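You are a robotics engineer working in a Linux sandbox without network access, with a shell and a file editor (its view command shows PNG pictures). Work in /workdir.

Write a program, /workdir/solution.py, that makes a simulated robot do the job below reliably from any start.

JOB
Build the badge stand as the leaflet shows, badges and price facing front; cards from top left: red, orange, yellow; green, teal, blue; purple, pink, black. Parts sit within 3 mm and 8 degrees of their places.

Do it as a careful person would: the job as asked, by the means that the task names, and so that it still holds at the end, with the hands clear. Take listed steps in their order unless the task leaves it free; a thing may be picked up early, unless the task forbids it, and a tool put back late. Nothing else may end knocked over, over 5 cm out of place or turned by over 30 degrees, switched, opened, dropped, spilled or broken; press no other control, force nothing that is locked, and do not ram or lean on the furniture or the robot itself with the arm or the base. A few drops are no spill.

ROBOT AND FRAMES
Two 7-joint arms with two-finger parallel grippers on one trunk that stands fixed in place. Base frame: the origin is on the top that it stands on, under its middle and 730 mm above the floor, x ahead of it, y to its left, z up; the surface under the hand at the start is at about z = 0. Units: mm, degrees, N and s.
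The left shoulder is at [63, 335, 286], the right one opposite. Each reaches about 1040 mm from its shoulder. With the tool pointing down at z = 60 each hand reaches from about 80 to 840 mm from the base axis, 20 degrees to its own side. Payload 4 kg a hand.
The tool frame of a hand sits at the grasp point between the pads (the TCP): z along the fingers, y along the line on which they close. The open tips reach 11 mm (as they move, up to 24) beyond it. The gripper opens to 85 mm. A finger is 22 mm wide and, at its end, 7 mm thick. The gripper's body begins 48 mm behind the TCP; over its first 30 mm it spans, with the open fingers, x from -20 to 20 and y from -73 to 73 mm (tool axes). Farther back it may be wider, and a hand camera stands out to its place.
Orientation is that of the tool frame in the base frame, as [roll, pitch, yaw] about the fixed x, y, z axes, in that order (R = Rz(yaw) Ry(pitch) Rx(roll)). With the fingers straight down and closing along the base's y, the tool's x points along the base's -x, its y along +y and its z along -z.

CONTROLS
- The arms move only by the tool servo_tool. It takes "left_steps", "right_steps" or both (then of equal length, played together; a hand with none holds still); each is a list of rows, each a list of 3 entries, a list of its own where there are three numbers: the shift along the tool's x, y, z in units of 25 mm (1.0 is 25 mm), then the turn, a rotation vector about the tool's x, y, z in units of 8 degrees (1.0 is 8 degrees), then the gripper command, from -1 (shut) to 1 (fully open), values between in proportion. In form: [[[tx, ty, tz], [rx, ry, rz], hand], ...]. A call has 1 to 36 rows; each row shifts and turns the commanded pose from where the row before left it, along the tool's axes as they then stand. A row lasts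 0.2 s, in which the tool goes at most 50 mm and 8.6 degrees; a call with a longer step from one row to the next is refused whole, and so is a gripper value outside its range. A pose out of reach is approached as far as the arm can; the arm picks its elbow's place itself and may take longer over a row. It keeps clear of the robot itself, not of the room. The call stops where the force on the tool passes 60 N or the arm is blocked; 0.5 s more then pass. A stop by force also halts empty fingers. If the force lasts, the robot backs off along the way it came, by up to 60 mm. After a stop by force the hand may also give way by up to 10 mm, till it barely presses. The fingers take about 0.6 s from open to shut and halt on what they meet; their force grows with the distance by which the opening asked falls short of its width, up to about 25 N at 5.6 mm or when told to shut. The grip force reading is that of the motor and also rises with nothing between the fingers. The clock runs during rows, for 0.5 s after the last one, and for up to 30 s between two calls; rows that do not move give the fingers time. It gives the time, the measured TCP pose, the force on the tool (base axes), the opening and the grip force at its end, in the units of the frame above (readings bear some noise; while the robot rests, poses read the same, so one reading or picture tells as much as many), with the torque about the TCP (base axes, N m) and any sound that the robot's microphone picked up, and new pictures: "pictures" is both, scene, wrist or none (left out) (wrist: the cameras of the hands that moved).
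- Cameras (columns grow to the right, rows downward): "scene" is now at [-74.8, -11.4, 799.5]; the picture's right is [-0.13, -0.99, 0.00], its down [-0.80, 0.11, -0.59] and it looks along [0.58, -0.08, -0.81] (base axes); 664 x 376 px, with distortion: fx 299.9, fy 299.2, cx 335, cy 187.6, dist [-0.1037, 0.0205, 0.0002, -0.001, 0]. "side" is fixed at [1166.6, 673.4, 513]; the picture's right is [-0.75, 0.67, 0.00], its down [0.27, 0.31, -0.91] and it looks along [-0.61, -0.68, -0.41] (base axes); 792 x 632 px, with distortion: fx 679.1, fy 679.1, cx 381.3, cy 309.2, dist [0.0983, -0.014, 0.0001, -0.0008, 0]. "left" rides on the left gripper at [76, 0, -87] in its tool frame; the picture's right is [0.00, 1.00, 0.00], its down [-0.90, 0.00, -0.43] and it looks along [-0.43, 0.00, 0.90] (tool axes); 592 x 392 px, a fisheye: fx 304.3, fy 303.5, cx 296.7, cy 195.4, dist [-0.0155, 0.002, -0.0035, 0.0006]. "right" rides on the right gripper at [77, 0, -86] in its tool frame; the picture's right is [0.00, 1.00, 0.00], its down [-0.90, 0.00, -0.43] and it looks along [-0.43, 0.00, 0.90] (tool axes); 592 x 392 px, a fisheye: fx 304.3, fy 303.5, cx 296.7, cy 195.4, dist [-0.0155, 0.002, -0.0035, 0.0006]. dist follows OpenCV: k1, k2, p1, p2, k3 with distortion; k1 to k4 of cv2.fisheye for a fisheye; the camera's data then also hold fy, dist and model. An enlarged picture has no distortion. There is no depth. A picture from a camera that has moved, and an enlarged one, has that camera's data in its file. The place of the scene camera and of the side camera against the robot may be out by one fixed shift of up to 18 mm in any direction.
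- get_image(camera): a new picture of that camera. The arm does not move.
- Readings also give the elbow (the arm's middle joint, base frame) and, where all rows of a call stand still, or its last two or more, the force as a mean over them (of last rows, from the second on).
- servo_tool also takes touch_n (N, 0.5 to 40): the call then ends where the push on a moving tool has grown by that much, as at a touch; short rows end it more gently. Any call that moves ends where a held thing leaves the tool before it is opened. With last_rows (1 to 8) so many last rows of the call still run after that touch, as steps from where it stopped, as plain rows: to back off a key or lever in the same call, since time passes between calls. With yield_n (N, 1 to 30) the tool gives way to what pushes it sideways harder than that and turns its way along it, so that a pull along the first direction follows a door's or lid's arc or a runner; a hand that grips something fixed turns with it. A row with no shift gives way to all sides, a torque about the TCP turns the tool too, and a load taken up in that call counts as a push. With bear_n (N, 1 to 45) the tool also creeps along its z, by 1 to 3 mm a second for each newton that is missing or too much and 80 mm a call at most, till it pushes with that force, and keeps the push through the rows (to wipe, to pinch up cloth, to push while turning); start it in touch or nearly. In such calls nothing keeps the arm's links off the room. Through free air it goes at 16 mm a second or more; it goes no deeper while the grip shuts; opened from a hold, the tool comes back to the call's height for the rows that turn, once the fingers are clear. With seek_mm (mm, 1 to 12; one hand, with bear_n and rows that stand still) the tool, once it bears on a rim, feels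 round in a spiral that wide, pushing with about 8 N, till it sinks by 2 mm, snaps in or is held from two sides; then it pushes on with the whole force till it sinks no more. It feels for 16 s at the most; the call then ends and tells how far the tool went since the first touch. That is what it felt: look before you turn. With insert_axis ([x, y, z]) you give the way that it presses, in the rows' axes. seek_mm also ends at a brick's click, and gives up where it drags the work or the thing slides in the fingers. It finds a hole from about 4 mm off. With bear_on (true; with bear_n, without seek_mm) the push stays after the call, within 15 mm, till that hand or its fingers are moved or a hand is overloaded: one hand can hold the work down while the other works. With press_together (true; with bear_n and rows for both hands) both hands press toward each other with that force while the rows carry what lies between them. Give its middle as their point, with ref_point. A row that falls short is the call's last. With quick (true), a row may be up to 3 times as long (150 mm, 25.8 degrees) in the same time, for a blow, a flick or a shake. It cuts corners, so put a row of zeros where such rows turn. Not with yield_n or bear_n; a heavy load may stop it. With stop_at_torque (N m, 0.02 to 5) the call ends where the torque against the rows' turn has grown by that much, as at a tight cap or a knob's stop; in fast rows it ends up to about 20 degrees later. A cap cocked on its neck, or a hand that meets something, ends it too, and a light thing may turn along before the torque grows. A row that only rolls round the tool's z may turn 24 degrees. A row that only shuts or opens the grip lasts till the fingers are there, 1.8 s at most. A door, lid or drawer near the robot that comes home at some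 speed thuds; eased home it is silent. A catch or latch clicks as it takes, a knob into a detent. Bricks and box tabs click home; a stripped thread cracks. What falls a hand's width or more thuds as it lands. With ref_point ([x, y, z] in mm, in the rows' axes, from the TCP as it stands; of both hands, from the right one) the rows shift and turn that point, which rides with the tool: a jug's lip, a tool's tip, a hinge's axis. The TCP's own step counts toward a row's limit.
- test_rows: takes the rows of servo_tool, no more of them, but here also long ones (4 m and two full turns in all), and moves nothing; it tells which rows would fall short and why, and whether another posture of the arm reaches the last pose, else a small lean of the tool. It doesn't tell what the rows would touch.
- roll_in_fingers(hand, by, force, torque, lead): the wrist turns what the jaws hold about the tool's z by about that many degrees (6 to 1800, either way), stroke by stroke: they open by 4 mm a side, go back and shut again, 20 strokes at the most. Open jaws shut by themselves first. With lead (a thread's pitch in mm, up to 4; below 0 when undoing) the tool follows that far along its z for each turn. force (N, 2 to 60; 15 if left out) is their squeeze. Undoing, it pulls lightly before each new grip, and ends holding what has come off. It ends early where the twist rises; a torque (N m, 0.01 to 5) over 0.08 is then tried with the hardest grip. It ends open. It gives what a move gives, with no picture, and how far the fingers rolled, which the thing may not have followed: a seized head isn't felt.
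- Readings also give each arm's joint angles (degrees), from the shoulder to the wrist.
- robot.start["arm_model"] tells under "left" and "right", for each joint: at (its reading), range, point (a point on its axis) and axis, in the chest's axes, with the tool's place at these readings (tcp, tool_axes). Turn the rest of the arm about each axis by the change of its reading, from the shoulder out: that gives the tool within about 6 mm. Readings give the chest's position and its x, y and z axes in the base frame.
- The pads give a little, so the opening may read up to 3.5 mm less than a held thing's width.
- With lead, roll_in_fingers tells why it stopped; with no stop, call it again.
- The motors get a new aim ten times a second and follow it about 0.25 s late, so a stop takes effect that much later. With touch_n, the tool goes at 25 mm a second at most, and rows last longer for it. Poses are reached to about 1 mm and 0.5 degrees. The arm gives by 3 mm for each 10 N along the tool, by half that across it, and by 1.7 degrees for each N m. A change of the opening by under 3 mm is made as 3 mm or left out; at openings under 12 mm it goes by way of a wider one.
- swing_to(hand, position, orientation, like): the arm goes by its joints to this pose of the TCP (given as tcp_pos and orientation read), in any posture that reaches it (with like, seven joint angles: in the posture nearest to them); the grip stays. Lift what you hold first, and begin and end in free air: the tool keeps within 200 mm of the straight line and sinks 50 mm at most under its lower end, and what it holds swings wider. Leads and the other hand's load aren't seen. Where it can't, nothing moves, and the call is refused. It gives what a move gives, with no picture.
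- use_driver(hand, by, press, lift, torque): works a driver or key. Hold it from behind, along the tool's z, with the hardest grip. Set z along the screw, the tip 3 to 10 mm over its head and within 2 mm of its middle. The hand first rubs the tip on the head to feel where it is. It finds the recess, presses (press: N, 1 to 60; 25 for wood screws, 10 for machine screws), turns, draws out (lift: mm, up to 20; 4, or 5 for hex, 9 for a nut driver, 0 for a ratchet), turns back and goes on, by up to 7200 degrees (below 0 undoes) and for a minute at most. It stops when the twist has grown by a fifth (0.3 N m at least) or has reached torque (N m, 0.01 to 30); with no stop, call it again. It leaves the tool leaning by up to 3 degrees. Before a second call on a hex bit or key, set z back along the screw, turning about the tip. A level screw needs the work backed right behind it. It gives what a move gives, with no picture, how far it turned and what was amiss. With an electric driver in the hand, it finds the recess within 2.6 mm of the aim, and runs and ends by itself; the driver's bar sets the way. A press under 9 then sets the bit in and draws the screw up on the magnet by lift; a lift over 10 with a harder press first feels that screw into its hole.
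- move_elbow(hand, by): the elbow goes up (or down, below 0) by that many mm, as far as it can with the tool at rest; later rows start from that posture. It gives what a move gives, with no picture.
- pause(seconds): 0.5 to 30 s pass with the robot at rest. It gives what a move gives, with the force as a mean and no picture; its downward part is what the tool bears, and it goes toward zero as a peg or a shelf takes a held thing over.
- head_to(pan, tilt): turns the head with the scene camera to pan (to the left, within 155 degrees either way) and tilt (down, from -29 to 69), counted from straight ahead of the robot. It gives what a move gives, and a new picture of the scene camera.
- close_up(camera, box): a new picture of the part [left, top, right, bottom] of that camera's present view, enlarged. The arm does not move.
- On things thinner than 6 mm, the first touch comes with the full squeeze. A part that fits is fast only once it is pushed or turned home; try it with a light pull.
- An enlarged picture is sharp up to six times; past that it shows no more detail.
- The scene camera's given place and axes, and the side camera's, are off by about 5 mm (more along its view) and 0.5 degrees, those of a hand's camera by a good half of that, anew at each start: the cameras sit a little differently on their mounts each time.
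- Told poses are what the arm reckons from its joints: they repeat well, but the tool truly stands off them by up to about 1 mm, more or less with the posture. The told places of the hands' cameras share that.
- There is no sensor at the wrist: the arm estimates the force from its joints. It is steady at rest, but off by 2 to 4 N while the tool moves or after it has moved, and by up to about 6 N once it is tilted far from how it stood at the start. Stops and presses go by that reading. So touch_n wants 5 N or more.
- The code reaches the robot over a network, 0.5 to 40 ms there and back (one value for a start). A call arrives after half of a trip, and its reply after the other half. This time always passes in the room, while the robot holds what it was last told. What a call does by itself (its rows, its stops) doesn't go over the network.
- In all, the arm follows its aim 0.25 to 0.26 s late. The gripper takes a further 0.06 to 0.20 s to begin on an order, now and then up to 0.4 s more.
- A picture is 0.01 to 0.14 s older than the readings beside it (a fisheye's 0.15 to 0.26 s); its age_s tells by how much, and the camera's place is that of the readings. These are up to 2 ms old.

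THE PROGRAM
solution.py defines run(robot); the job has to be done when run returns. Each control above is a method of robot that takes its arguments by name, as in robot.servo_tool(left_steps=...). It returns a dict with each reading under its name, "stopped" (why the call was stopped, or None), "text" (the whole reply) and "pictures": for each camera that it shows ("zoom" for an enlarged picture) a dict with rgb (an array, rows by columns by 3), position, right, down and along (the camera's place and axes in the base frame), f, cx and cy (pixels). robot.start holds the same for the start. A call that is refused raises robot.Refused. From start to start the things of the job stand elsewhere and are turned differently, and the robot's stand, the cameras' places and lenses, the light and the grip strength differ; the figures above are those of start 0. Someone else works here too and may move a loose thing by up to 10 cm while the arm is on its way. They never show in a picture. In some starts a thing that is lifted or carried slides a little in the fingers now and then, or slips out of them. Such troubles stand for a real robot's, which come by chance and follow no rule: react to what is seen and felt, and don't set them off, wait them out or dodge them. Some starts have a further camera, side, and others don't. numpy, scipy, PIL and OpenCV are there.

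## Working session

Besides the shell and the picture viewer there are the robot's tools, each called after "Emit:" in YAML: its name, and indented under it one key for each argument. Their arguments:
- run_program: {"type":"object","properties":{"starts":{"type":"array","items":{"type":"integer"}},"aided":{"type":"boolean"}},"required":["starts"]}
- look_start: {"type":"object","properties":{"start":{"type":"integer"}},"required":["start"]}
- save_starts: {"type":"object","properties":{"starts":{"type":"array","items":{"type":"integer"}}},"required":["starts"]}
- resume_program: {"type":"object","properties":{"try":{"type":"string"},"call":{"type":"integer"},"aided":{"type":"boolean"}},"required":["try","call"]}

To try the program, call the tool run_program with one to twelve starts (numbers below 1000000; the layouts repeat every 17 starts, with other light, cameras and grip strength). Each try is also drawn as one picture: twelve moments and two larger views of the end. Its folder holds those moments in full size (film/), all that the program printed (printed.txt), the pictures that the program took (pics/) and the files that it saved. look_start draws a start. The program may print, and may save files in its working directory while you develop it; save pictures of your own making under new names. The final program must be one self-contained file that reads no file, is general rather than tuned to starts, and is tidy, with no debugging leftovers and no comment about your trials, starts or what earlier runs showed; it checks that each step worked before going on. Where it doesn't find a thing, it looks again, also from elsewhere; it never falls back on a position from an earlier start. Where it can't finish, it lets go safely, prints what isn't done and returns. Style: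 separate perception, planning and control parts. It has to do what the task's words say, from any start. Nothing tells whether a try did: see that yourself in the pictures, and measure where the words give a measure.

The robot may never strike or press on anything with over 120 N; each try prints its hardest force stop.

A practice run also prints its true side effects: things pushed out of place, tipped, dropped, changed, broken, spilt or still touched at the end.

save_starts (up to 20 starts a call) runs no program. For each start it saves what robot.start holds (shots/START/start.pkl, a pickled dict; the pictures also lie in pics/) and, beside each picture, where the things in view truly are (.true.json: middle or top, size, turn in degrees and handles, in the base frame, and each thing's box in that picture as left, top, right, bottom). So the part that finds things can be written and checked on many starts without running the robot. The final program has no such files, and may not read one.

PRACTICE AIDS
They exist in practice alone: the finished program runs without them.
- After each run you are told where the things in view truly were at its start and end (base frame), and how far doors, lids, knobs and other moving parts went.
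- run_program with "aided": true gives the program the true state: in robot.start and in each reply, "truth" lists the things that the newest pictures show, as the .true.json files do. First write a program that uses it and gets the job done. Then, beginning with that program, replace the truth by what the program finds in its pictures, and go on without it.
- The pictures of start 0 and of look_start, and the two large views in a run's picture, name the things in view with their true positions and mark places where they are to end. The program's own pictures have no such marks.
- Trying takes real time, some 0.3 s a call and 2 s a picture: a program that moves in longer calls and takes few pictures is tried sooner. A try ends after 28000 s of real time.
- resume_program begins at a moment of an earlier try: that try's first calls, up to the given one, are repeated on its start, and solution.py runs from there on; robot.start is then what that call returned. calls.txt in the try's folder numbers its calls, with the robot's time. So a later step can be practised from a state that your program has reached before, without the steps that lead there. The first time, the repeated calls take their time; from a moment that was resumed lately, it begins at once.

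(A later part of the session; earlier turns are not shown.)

```bash
cd /workdir && ls && wc -l src/* && cat dev/build.sh && cat src/a_geom.py src/d_kin.py
```

```text
dev
pics
runs
shots
solution.py
src
src_v1
start0
  113 src/a_geom.py
  223 src/b2_parts.py
  156 src/b_shape.py
  102 src/c2_search.py
  170 src/c3_find.py
  228 src/c_fit.py
  119 src/d_kin.py
  294 src/e_plan.py
  150 src/f_control.py
  330 src/g_job.py
 1885 total
#!/bin/bash
cd /workdir; cat $(ls src/*.py | sort -t/ -k2,2 | python3 -c "
import sys
o='a_geom b_shape b2_parts c_fit c2_search c3_find d_kin e_plan f_control g_job'.split()
have=set(l.strip() for l in sys.stdin)
print(' '.join(f'src/{n}.py' for n in o if f'src/{n}.py' in have))") "$@" > solution.py
import contextlib
import copy
import functools
import itertools
import math

import cv2
import numpy as np
import scipy.fft
from scipy import ndimage
from scipy.optimize import linear_sum_assignment
from scipy.spatial.transform import Rotation

# ============================================================================
# Geometry.  A pose is a 4 x 4 matrix; lengths are in mm, angles in degrees.
# ============================================================================

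X, Y, Z = np.eye(3)
HANDS = ("left", "right")


def vec(*values):
    return np.array(values, float)


def unit(v):
    v = np.asarray(v, float)
    return v / np.maximum(np.linalg.norm(v, axis=-1, keepdims=True), 1e-12)


def pose(rot=None, at=(0, 0, 0)):
    T = np.eye(4)
    if rot is not None:
        T[:3, :3] = rot
    T[:3, 3] = at
    return T


def shift(x=0.0, y=0.0, z=0.0):
    return pose(at=(x, y, z))


def turn(axis, degrees):
    return pose(Rotation.from_rotvec(np.radians(degrees) * unit(axis)).as_matrix())


def inv(T):
    return pose(T[:3, :3].T, -T[:3, :3].T @ T[:3, 3])


def apply(T, points):
    return np.asarray(points, float) @ T[:3, :3].T + T[:3, 3]


def rotvec(R):
    return np.degrees(Rotation.from_matrix(R[:3, :3]).as_rotvec())


def twist(step):
    """The small motion (x, y, z, rx, ry, rz) as a pose."""
    return pose(Rotation.from_rotvec(np.radians(step[3:])).as_matrix(), step[:3])


def untwist(T):
    return np.concatenate([T[:3, 3], rotvec(T)])


def gap(A, B):
    """Distance and angle between two poses."""
    d = untwist(inv(A) @ B)
    return np.linalg.norm(d[:3]), np.linalg.norm(d[3:])


def blend(A, B, s):
    return A @ twist(untwist(inv(A) @ B) * s)


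def raised(T, by):
    return shift(z=by) @ T


def at_height(T, z):
    return raised(T, z - T[2, 3])


def upright(x, y, z, yaw):
    return shift(x, y, z) @ turn(Z, yaw)


def yaw_of(T):
    return math.degrees(math.atan2(T[1, 0], T[0, 0]))


def tilt_of(T):
    return math.degrees(math.acos(np.clip(T[2, 2], -1, 1)))


def levelled(T):
    return upright(*T[:3, 3], yaw_of(T))


def spanning(a, b):
    """The pose midway between two points, with x from one to the other and z up."""
    along = unit(b - a)
    side = unit(np.cross(Z, along))
    return pose(np.array([along, side, np.cross(along, side)]).T, (a + b) / 2)


def tool_down(heading, lean=0.0):
    """Fingers down, the hand camera facing `heading`; `lean` swings the fingers that way."""
    return turn(Z, heading) @ turn(Y, -lean) @ pose(np.diag([-1.0, 1.0, -1.0]))


# ============================================================================
# Planning: postures, paths, grips and viewpoints.
# ============================================================================

LIFT = 22.0
HIGH_HOVER = 12.0
LOW_HOVER = 4.0
HOLD_DOUBT = (2.0, 0.5, 2.0, 0.4, 2.0, 0.4)
SLID_DOUBT = (3.0, 0.6, 3.0, 0.5, 5.0, 0.5)
JAW_ROOM = (7.5, 5.5, 4.0)
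SEATED_MM = 2.5
SEATED_DEGREES = 6.0


class Kinematics:
    """One arm's joints: where they put the tool, and the elbow-up posture for a tool pose."""

    def __init__(self, start, hand):
        model = start["arm_model"][hand]
        chest = pose(np.array(start["chest axes"], float).T, start["chest position"])
        self.zero = np.array(model["at"], float)
        self.limits = np.array(model["range"], float)
        self.points = apply(chest, model["point"])
        self.axes = unit(np.array(model["axis"], float) @ chest[:3, :3].T)
        tool_axes = Rotation.from_matrix(np.array(model["tool_axes"], float).T).as_matrix()
        self.tool = chest @ pose(tool_axes, model["tcp"])
        self.shoulder = self.points[1]
        self.wrist_back = np.linalg.norm(self.points[5] - self.tool[:3, 3])
        self.spin_sign = np.sign(self.axes[6] @ self.tool[:3, 2])
        stretched = self.chain(vec(0, 0, 0, 0, 0, 0, 0))[1]
        self.upper = np.linalg.norm(stretched[3] - stretched[1])
        self.span = np.linalg.norm(stretched[5] - stretched[1])

    def chain(self, joints):
        """The tool's pose, and a point on and the direction of each joint's axis."""
        rots = Rotation.from_rotvec(np.radians(joints - self.zero)[:, None] * self.axes).as_matrix()
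        T, points, axes = np.eye(4), [], []
        for R, point, axis in zip(rots, self.points, self.axes):
            points.append(T[:3, :3] @ point + T[:3, 3])
            axes.append(T[:3, :3] @ axis)
            T = T @ pose(R, point - R @ point)
        return T @ self.tool, np.array(points), np.array(axes)

    def wrist(self, T):
        return T[:3, 3] - self.wrist_back * T[:3, 2]

    def slack(self, T):
        """How much farther the arm could stretch."""
        return self.span - np.linalg.norm(self.wrist(T) - self.shoulder)

    def elbow(self, T):
        line = self.wrist(T) - self.shoulder
        length = min(np.linalg.norm(line), self.span)
        along = (length ** 2 + self.upper ** 2 - (self.span - self.upper) ** 2) / (2 * length)
        up = unit(np.cross(np.cross(line, Z), line))
        return self.shoulder + along * unit(line) + math.sqrt(max(self.upper ** 2 - along ** 2, 0)) * up

    def eased(self, T, slack=15.0):
        """T, with the wrist swung about the fingers toward the shoulder as far as it takes to reach it."""
        for _ in range(45):
            if self.slack(T) >= slack:
                break
            T = pose(turn(np.cross(-T[:3, 2], self.shoulder - T[:3, 3]), 1)[:3, :3] @ T[:3, :3], T[:3, 3])
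        return T

    def posture(self, T):
        """Joint angles for the pose with the elbow over the arm's line, or None."""
        if self.slack(T) < 4:
            return None
        wrist = self.wrist(T) - self.shoulder
        q = vec(math.degrees(math.atan2(wrist[1], wrist[0])) * self.axes[0][2], 35, 0, 75, 0, 70, 0)
        local = self.chain(q)[0][:3, :3].T @ T[:3, :3]
        q[6] = self.spin_sign * math.degrees(math.atan2(local[1, 0] - local[0, 1], local[0, 0] + local[1, 1]))
        free = [0, 1, 3, 4, 5, 6]
        for _ in range(40):
            now, points, axes = self.chain(q)
            error = np.concatenate([(T[:3, 3] - now[:3, 3]) / 300, np.radians(rotvec(T @ inv(now)))])
            if np.abs(error).max() < 1e-3:
                q[6] = (q[6] + 180) % 360 - 180
                inside = (q > self.limits[:, 0] + 3) & (q < self.limits[:, 1] - 3)
                return q if inside.all() else None
            J = np.vstack([np.cross(axes, now[:3, 3] - points).T / 300, axes.T])[:, free]
            step = np.degrees(np.linalg.solve(J.T @ J + 1e-4 * np.eye(6), J.T @ error))
            q[free] += step * min(1.0, 25 / np.abs(step).max())
        return None

    def reaches(self, T, slack=8.0):
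        """Whether T can be held with room to spare in every joint."""
        joints = self.posture(T) if self.slack(T) >= slack else None
        return joints is not None and abs(joints[6]) < 140 and abs(joints[5]) < 108 and abs(joints[4]) < 110

    def line(self, A, B):
        """The way from A to B as a function of 0 to 1, turning the wrist the way its joint allows."""
        ends = [self.posture(T) for T in (A, B)] if gap(A, B)[1] > 30 else [None]
        spin = 0.0 if any(q is None for q in ends) else self.spin_sign * (ends[1][6] - ends[0][6])
        step = untwist(inv(A) @ B @ turn(Z, -spin))
        whirl = np.linalg.norm(step[3:] + spin * Z) + 0.2 * min(np.linalg.norm(step[3:]), abs(spin))
        return (lambda s: A @ twist(step * s) @ turn(Z, spin * s)), np.linalg.norm(step[:3]), whirl

    def rows(self, start, waypoints, pace):
        """Poses one row apart through the waypoints, starting and ending each stretch gently."""
        poses = []
        for A, B in zip([start] + waypoints, waypoints):
            way, length, whirl = self.line(A, B)
            effort = max(length / pace, whirl / 7.5)
            speeds = np.ones(max(1, math.ceil(effort)))
            if length > 30 and pace > 20 or whirl > 12:
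                speeds = np.concatenate([[0.4], np.ones(max(1, math.ceil(effort - 0.7))), [0.3]])
            poses += [way(s) for s in np.cumsum(speeds) / speeds.sum()]
        return poses


def look_pose(target, distance, heading, dip, above=8.0):
    """The tool pose whose camera sees the target from that far, `dip` below level and `above` its middle."""
    T = tool_down(heading, 90 - dip - 25.5 + above)
    sight = apply(turn(Z, heading) @ turn(Y, dip), X)
    return shift(*(np.asarray(target, float) - distance * sight - T[:3, :3] @ CAMERA_MOUNT[:3, 3])) @ T
```

```bash
cd /workdir && cat src/e_plan.py src/f_control.py
```

```text
class Seat:
    """A place in the stand: the kind of part it takes, the seats that carry it, and the part once it is in."""

    def __init__(self, name, kind, bearers=(), mouth=None):
        self.name, self.kind, self.bearers, self.mouth = name, kind, bearers, mouth
        self.part = None

    def carriers(self):
        return [seat.part for seat in self.bearers]

    def suits(self, part):
        return part.kind is self.kind and (part.kind is not CARD or part.name == self.name)

    def goal(self, above=None):
        """The part's pose when it is home, or when its foot is that far above the mouth."""
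        mouth = self.mouth(*(part.pose for part in self.carriers()))
        return mouth @ shift(z=-self.kind.depth if above is None else above)

    def rest(self):
        return self.goal() @ turn(X, self.kind.slump)

    def height(self, part):
        """How far the part's foot is above the mouth."""
        return (inv(self.goal(0)) @ part.pose)[2, 3]

    def take(self, part):
        """Counts the part as built in if it sits here within the tolerance, and tells whether it does."""
        for angle in self.kind.turns:
            error = inv(self.rest()) @ part.pose @ turn(Z, angle)
            miss = np.linalg.norm(apply(error, self.kind.foot) - self.kind.foot, axis=1).max()
            if miss < SEATED_MM and tilt_of(error) < SEATED_DEGREES:
                self.part, part.pose = part, part.pose @ turn(Z, angle)
                return True
        return False

    def scope(self, part):
        """Points round the part and the nearby bits of what carries it."""
        back = inv(self.goal(0))
        reach = np.abs(self.kind.shape.corners).max(0) + 32
        near = [np.clip(apply(back, carrier.corners()), -reach, reach) for carrier in self.carriers()]
        return np.vstack([part.corners(), *(apply(inv(back), points) for points in near)])


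def leaflet_steps(base):
    """The leaflet's steps, each a list of seats.  Facing the stand's front, left to right is along the base's y."""

    def fixed(T):
        return lambda carrier: carrier @ T

    def bridging(point):
        return lambda left, right: spanning(apply(left, point), apply(right, point))

    ground = Seat("base", BASE)
    ground.part = base
    sides = (("left", -1), ("right", 1))
    cheeks = [Seat(f"{name} cheek", CHEEK, [ground], fixed(shift(CHEEK_SLOT[0], s * CHEEK_SLOT[1])))
              for name, s in sides]
    rails = [Seat(f"{name} rail", kind, cheeks, bridging(vec(x, 0, top)))
             for name, kind, (x, top) in zip(("low", "middle", "top"), (RAIL, RAIL, DRILLED), CHEEK_STEPS)]
    lean = turn(X, CARD_LEAN)
    cards = [[Seat(f"{colour} card", CARD, [rail], fixed(shift((i - 1) * CARD_PITCH, 0, RAIL_SIZE[2]) @ lean))
              for i, colour in enumerate(row)] for row, rail in zip(CARD_ROWS, rails[::-1])]
    posts = [Seat(f"{name} dowel", POST, rails[-1:], fixed(shift(s * POST_HOLE, 0, RAIL_SIZE[2]))) for name, s in sides]
    header = Seat("header", HEADER, posts, bridging(vec(0, 0, POST_LENGTH)))
    slate = Seat("price slate", SLATE, [ground], fixed(shift(SLATE_SLOT) @ turn(Z, 90)))
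    return [cheeks, rails[:2], rails[2:], *cards, posts, [header], [slate]]


class Grip:
    """A way for one arm to hold a part: the tool's pose in the part's frame, and the jaws' width."""

    def __init__(self, arm, part, tool, width, cost):
        self.arm, self.part, self.tool, self.width, self.cost = arm, part, tool, width, cost
        self.opening = width + 2 * JAW_ROOM[0]
        self.spin = 0

    @property
    def delicate(self):
        """Whether it takes a card by its edges, which must be held but not squeezed."""
        return self.part.kind is CARD and self.width > 50

    def at(self, part_pose):
        return part_pose @ self.tool

    def turned(self, degrees):
        """The same grip on a part that looks alike when turned by that much."""
        grip = copy.copy(self)
        grip.tool = turn(Z, degrees) @ self.tool
        return grip

    def straddles(self):
        """Whether nothing but the pads' faces meets the part."""
        hand = Body("hand", hand_shape(math.ceil(self.width + 1)), self.tool)
        return separation(hand, self.part.moved(np.eye(4))) > 0.2

    def fit_opening(self, poses, obstacles, margin):
        """Narrows the opening until the hand keeps the margin at these poses; tells whether it does."""
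        kin = self.arm.kin
        if all(kin.slack(T) > 6 for T in poses) and kin.reaches(poses[0]) and kin.reaches(poses[-1], 6):
            for opening in (self.width + 2 * room for room in JAW_ROOM):
                if opening <= self.opening and all(clearance(self.arm.bodies(T, opening), obstacles) >= margin
                                                   for T in poses):
                    self.opening = opening
                    return True
        return False


def backed(T, by):
    """The tool pose drawn back as nearly upward as the open pads can slide."""
    return shift(*by * unit(Z - T[2, 1] * T[:3, 1])) @ T


def squared(hold, planned):
    """The part's pose in the hand once the pads have centred it and turned it flat against them."""
    step = untwist(hold @ inv(planned))
    return twist(step * vec(1, 0, 1, 0, 1, 0)) @ planned


def doubt_in_hand(hold, spread):
    """Spreads along and about the tool's axes at the pads, as a covariance in the held part's axes."""
    pads = inv(hold) @ shift(z=12)
    R, lever = pads[:3, :3], np.cross(np.eye(3), pads[:3, 3])
    carry = np.block([[R, np.radians(lever @ R)], [np.zeros((3, 3)), R]])
    return carry @ np.diag(np.square(spread)) @ carry.T


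def seating_grips(arms, part, seat):
    """Grips that leave the foot free, best first: upright, central, by the nearer arm, its camera on the outside."""
    grips, usual, goal = [], part.kind.pinches[0][0], seat.goal()
    for arm, pinch, flip, lean in itertools.product(arms, part.kind.pinches, (0, 180), range(-45, 46, 5)):
        x, low, axis, width = pinch
        tool, tip = tool_down(flip + (90 if axis is X else 0), lean), fingertip(width)
        pad = tool[:3, 2] * (tip - 8)
        tool = shift(x - pad[0], -pad[1], low - tip * tool[2, 2] + PAD_HALF * abs(tool[2, 0])) @ tool
        cost = abs(lean) / 8 + abs(x - usual) / 25 - arm.sign * (part.pose[1, 3] / 150 + 0.2 * (goal @ tool)[1, 0])
        grips.append(Grip(arm, part, tool, width, cost))
    return sorted(grips, key=lambda grip: grip.cost)


def handiest(grip, at):
    """The turns that leave the part alike, first those with the camera on the far side and the most reach left."""
    poses = {angle: grip.turned(angle).at(at) for angle in grip.part.kind.turns}
    return sorted(poses, key=lambda angle: -poses[angle][0, 0] - grip.arm.kin.slack(poses[angle]) / 100)


def for_seat(grip, seat, obstacles, margin):
    """The grip, turned so that the hand can set the part into the seat, or None."""
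    for angle in handiest(grip, seat.goal()):
        turned = grip.turned(angle)
        poses = [turned.at(seat.goal(above)) for above in (None, HIGH_HOVER)]
        if turned.fit_opening(poses, obstacles, margin) and turned.straddles():
            return turned
    return None


def choose_grip(arms, part, seat, scene):
    """The cheapest grip on the part that works both where it is and at the seat, or None."""
    options = [grip for grip in seating_grips(arms, part, seat) if grip.at(part.gripped)[2, 2] < -0.5]
    obstacles = scene.bodies(part) + (scene.ground if tilt_of(part.gripped) > 3 else [])
    for margin, option in itertools.product((3.5, 1.5), options):
        grip = for_seat(option, seat, obstacles, margin)
        for spin in handiest(grip, part.gripped) if grip else ():
            T = grip.turned(spin).at(part.gripped)
            if grip.fit_opening([T, backed(T, LIFT)], obstacles, margin):
                grip.spin, grip.cost = spin, grip.cost - margin
                return grip
    return None


def choose_part(arms, parts, seat, twin, scene):
    """The grip on whichever part suits the seat, bearing in mind that the other must suit its twin."""
    plans = []
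    for part in parts:
        grip = choose_grip(arms, part, seat, scene)
        if grip:
            rest = [choose_grip(arms, other, twin, scene) for other in parts if twin and other is not part]
            plans.append((grip.cost + sum(later.cost if later else 20 for later in rest), grip))
    return min(plans, key=lambda plan: plan[0])[1] if plans else None


def room(arm, T, obstacles, other):
    """How far the arm and its load stay from the things, and less by a margin from the other arm."""
    movers = arm.laden(T)
    return min(clearance(movers, obstacles), clearance(movers, other, 60) - 20)


def route(arm, start, goal, obstacles, other):
    """Waypoints that take the arm to the goal clear of everything, or None.

    It rises, crosses as low as it can and comes down; an empty hand in open air goes straight.
    """
    kin = arm.kin

    def clear(A, B, margin):
        way, length, whirl = kin.line(A, B)
        stops = (way(s) for s in np.linspace(0, 1, 2 + int(length / 20 + whirl / 6)))
        return all(kin.slack(T) > 2 and room(arm, T, obstacles, other) >= margin for T in stops)

    ends = (start, goal)
    free = [room(arm, T, obstacles, other) for T in ends]
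    margins = [min(8.0, space / 2, space - 1.5) for space in free]
    if margins[1] < -3:
        return None
    open_air = [arm.load is None and space > 24 for space in free]
    for margin, height in itertools.product((16, 7), np.arange(max(T[2, 3] for T in ends), 420, 20)):
        tops = [kin.eased(at_height(T, height), min(15, kin.slack(T))) for T in ends]
        choices = [(T, top) if straight else (top,) for T, top, straight in zip(ends, tops, open_air)]
        for over in itertools.product(*choices):
            if clear(*over, margin + 6 * any(open_air)) and all(map(clear, ends, over, margins)):
                return [T for T, before in zip([*over, goal], [start, *over]) if max(gap(before, T)) > 0.5]
    return None


def passage(arm, other, goal, obstacles):
    """Moves, as (arm, waypoints), that bring the arm to the goal; either arm may have to stand aside first."""
    for legs in ([(arm, goal)],
                 [(other, parked(other)), (arm, goal)],
                 [(other, parked(other)), (arm, parked(arm)), (arm, goal)],
                 [(arm, parked(arm)), (other, parked(other)), (arm, goal)]):
        at, moves = {arm: arm.aim, other: other.aim}, []
        if other.load is not None:
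            legs = [leg for leg in legs if leg[0] is arm]
        for mover, to in legs:
            still = other if mover is arm else arm
            path = route(mover, at[mover], to, obstacles, still.laden(at[still]))
            if path is None:
                break
            moves.append((mover, path))
            at[mover] = to
        else:
            return moves
    return None


def resting_places(arm, scene):
    """Tool poses, roomiest first, that hold the load just above a free patch of the mat."""
    obstacles, places = scene.bodies(arm.load), []
    for x, y, angle in itertools.product(range(400, 781, 40), range(-400, 401, 40), (0, 90, -90)):
        T = upright(x, y, 0, angle) @ pose(arm.aim[:3, :3])
        T = raised(T, MAT_TOP + 12 - arm.load.moved(T @ arm.hold).bounds()[0][2])
        on_mat = np.abs(apply(inv(scene.mat.pose), T[:3, 3])) < scene.mat.shape.corners.max(0) - 40
        if on_mat[:2].all() and arm.kin.slack(T) > 30:
            places.append((clearance(arm.laden(T), obstacles, 60) - gap(T, arm.aim)[0] / 30, T))
    return [T for _, T in sorted(places, key=lambda place: -place[0])[:20] if arm.kin.reaches(T)]


def parked(arm):
    return shift(480, arm.sign * 400, 330) @ tool_down(-arm.sign * 90)


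def viewpoints(arm, target, obstacles, other, headings, dips, distances):
    """Poses from which the arm can look at the target, well clear of everything."""
    for heading, dip, distance, above in itertools.product(headings, dips, distances, (8, -12)):
        T = look_pose(target, distance, heading, dip, above)
        if arm.kin.slack(T) > 12 and T[2, 2] < -0.6 and T[2, 3] > 120:
            bodies = arm.bodies(T, 85)
            if clearance(bodies, obstacles) > 25 and clearance(bodies, other, 60) > 45 and arm.kin.reaches(T):
                yield T


def lookouts(observer, grip, at, companions, passing, obstacles):
    """Poses for the observer, sorted by how well they and the worker's camera pin down the part at that pose.

    They keep clear of the worker there and at the poses that it will be `passing`.
    """
    worker, part, T = grip.arm, grip.part.moved(at), grip.at(at)
    at_work = worker.bodies(T, grip.width)
    busy = [body for tool in (T, *passing) for body in worker.bodies(tool, 40)]

    def doubt(lookout):
        views = [worker.view(T, at_work), observer.view(lookout, at_work + observer.bodies(lookout, 85))]
        free = {part: doubt_in_hand(inv(grip.tool), HOLD_DOUBT), views[1].stance: STANCE_DOUBT}
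        return Forecast(views, [part, *companions], free, obstacles).doubt(part, grip.part.kind.foot)

    headings = -observer.sign * np.arange(30, 211, 20)
    options = [(doubt(lookout), lookout) for lookout in viewpoints(observer, at[:3, 3], [*obstacles, part], busy,
                                                                   headings, (35, 50, 65), (240, 320, 400, 500))]
    stay = observer.bodies(observer.aim, 85)
    if clearance(stay, [*obstacles, part]) > 25 and clearance(stay, busy, 60) > 45:
        options.append((0.85 * doubt(observer.aim), observer.aim))
    return [lookout for _, lookout in sorted(options, key=lambda option: option[0])][:6] + [parked(observer)]


def ring_of_views(arms, target, obstacles, count):
    """Poses, for each arm, that between them see the target from sides as different as can be."""
    options = [(arm, T) for arm in arms
               for T in viewpoints(arm, target, obstacles, [], range(0, 360, 30), (45, 62, 80), (260, 330, 430))]
    eyes = np.array([apply(T, CAMERA_MOUNT[:3, 3]) - target for _, T in options]).reshape(-1, 3)
    novelty, chosen = np.full(len(options), 0.8), []
    for _ in range(min(count, len(options))):
        chosen.append(np.argmax(novelty - np.linalg.norm(eyes, axis=1) / 900 + unit(eyes)[:, 2] / 4))
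        novelty = np.minimum(novelty, np.linalg.norm(unit(eyes) - unit(eyes[chosen[-1]]), axis=1))
    return {arm: sorted((options[i][1] for i in chosen if options[i][0] is arm),
                        key=lambda T: arm.kin.posture(T)[6]) for arm in arms}
# ============================================================================
# Control: one arm's motion, grip and camera.
# ============================================================================


class Trouble(Exception):
    """A step did not work."""


class Mislaid(Trouble):
    """A part is not where it was taken to be."""

    def __init__(self, part, why):
        super().__init__(f"the {part.name} {why}")
        self.part = part


class Arm:
    """Drives one arm and remembers what it was last told and what it holds."""

    def __init__(self, robot, side, readings):
        self.robot, self.side, self.readings = robot, side, readings
        self.kin = Kinematics(robot.start, side)
        self.mount = Body("mount", None, np.eye(4))
        self.lens = Picture(robot.start["pictures"][side], self.mount)
        self.sign = 1 if side == "left" else -1
        self.aim = self.pose
        self.opening = 85.0
        self.load = None
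        self.hold = None
        self.held_width = 0.0

    def read(self, name):
        return self.readings[f"{self.side}_{name}"]

    @property
    def pose(self):
        return pose(Rotation.from_euler("xyz", self.read("orientation"), degrees=True).as_matrix(), self.read("tcp_pos"))

    @property
    def width(self):
        return min(max(self.read("gripper_width"), 0.0), 85.0)

    def bodies(self, T=None, opening=None):
        """The hand and forearm as they stand, or as they would stand at T."""
        elbow = vec(*self.read("elbow")) if T is None else self.kin.elbow(T)
        T = self.pose if T is None else T
        hand = Body("hand", hand_shape(round(self.width if opening is None else opening)), T)
        return [hand, link_body(self.kin.wrist(T), elbow, 50)]

    def laden(self, T):
        """The hand, the forearm and the load, as they would stand at T."""
        if self.load is None:
            return self.bodies(T, max(self.width, self.opening))
        return self.bodies(T) + [self.load.moved(T @ self.hold)]

    def call(self, action, **arguments):
        reply = action(**arguments)
        self.readings.update(reply)
        if reply["stopped"] or "out of reach" in reply["text"]:
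            self.aim = self.pose
        self.check_load("left the tool" in (reply["stopped"] or ""))
        return reply["stopped"] or ("out of reach" if "out of reach" in reply["text"] else None)

    def check_load(self, gone=False):
        """Keeps the load's pose up to date, and notices when it has slipped out."""
        if self.load is not None:
            self.load.pose = self.pose @ self.hold
            if gone or self.width < self.held_width / 2:
                part, self.load, self.aim = self.load, None, self.pose
                part.pose = at_height(part.pose, MAT_TOP)
                raise Mislaid(part, "slipped out of the fingers")

    def follow(self, poses, rest=0, **options):
        """Goes through the poses, one a row, then rests; returns why it stopped early, if it did."""
        grip = float(np.clip(self.opening / 42.5 - 1, -1, 1))
        poses = list(poses) + [poses[-1] if len(poses) else self.aim] * rest
        for first in range(0, len(poses), 36):
            batch = [self.aim] + poses[first:first + 36]
            steps = [untwist(inv(a) @ b) for a, b in zip(batch, batch[1:])]
            rows = [[(step[:3] / 25).tolist(), (step[3:] / 8).tolist(), grip] for step in steps]
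            stopped = self.call(self.robot.servo_tool, **{f"{self.side}_steps": rows}, pictures="none", **options)
            distance, angle = gap(batch[-1], self.pose)
            if stopped or distance > 25 or angle > 10:
                self.aim = self.pose
                return stopped or "fell short"
            self.aim = batch[-1]
        return None

    def move(self, waypoints, rest=2, pace=45.0, **options):
        """Runs smoothly through the waypoints."""
        stopped = self.follow(self.kin.rows(self.aim, waypoints, pace), rest, **options)
        if not stopped and rest >= 2:
            self.aim = blend(self.aim, self.pose, 0.4)
        return stopped

    def creep(self, T):
        """Goes to a pose close by; the arm ignores the smallest steps, so it comes in from above."""
        return self.move([raised(T, 3), T], 3, pace=4, touch_n=9)

    def swing(self, T):
        """Goes to T by the joints, into the elbow-up posture."""
        angles = Rotation.from_matrix(T[:3, :3]).as_euler("xyz", degrees=True)
        self.call(self.robot.swing_to, hand=self.side, position=T[:3, 3].tolist(), orientation=angles.tolist(),
                  like=self.kin.posture(T).tolist())
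        self.aim = self.pose

    def grip(self, opening):
        self.opening = opening
        self.follow([], rest=3)

    def clasp(self, width, delicate):
        """Closes on something of that width, and tells whether it is between the fingers."""
        if not delicate:
            self.grip(0)
            return max(width - 3.5, 0.6) < self.width < width + 2
        for short in (1.2, 1.7, 2.2):
            self.grip(width - short)
            if self.read("finger_force") > 1.4:
                return self.width < width + 2.5
            self.grip(width + 5)
        return False

    def take(self, part, hold):
        self.load, self.hold, self.held_width = part, hold, self.width
        self.check_load()

    def view(self, T, screens=()):
        """What the camera would cover with the tool at T."""
        view = copy.copy(self.lens)
        view.stance, view.screens = Body("stance", None, T @ CAMERA_MOUNT), list(screens)
        return view

    def box_around(self, points, margin=8.0):
        """The part of the camera's picture that holds the points."""
        view = self.view(self.pose)
        uv = view.project(points)
        low, high = uv.min(0) - margin, uv.max(0) + margin
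        low, high = np.clip(low, 0, view.size - 41), np.clip(high, 40, view.size - 1)
        return [*low.tolist(), *np.maximum(high, low + 40).tolist()]

    def picture(self, screens, points=None):
        """A wide picture, or a close-up of the points."""
        if points is None:
            data = self.robot.get_image(camera=self.side)["pictures"][self.side]
        else:
            data = self.robot.close_up(camera=self.side, box=self.box_around(points))["pictures"]["zoom"]
        return Picture(data, self.mount, screens)
```

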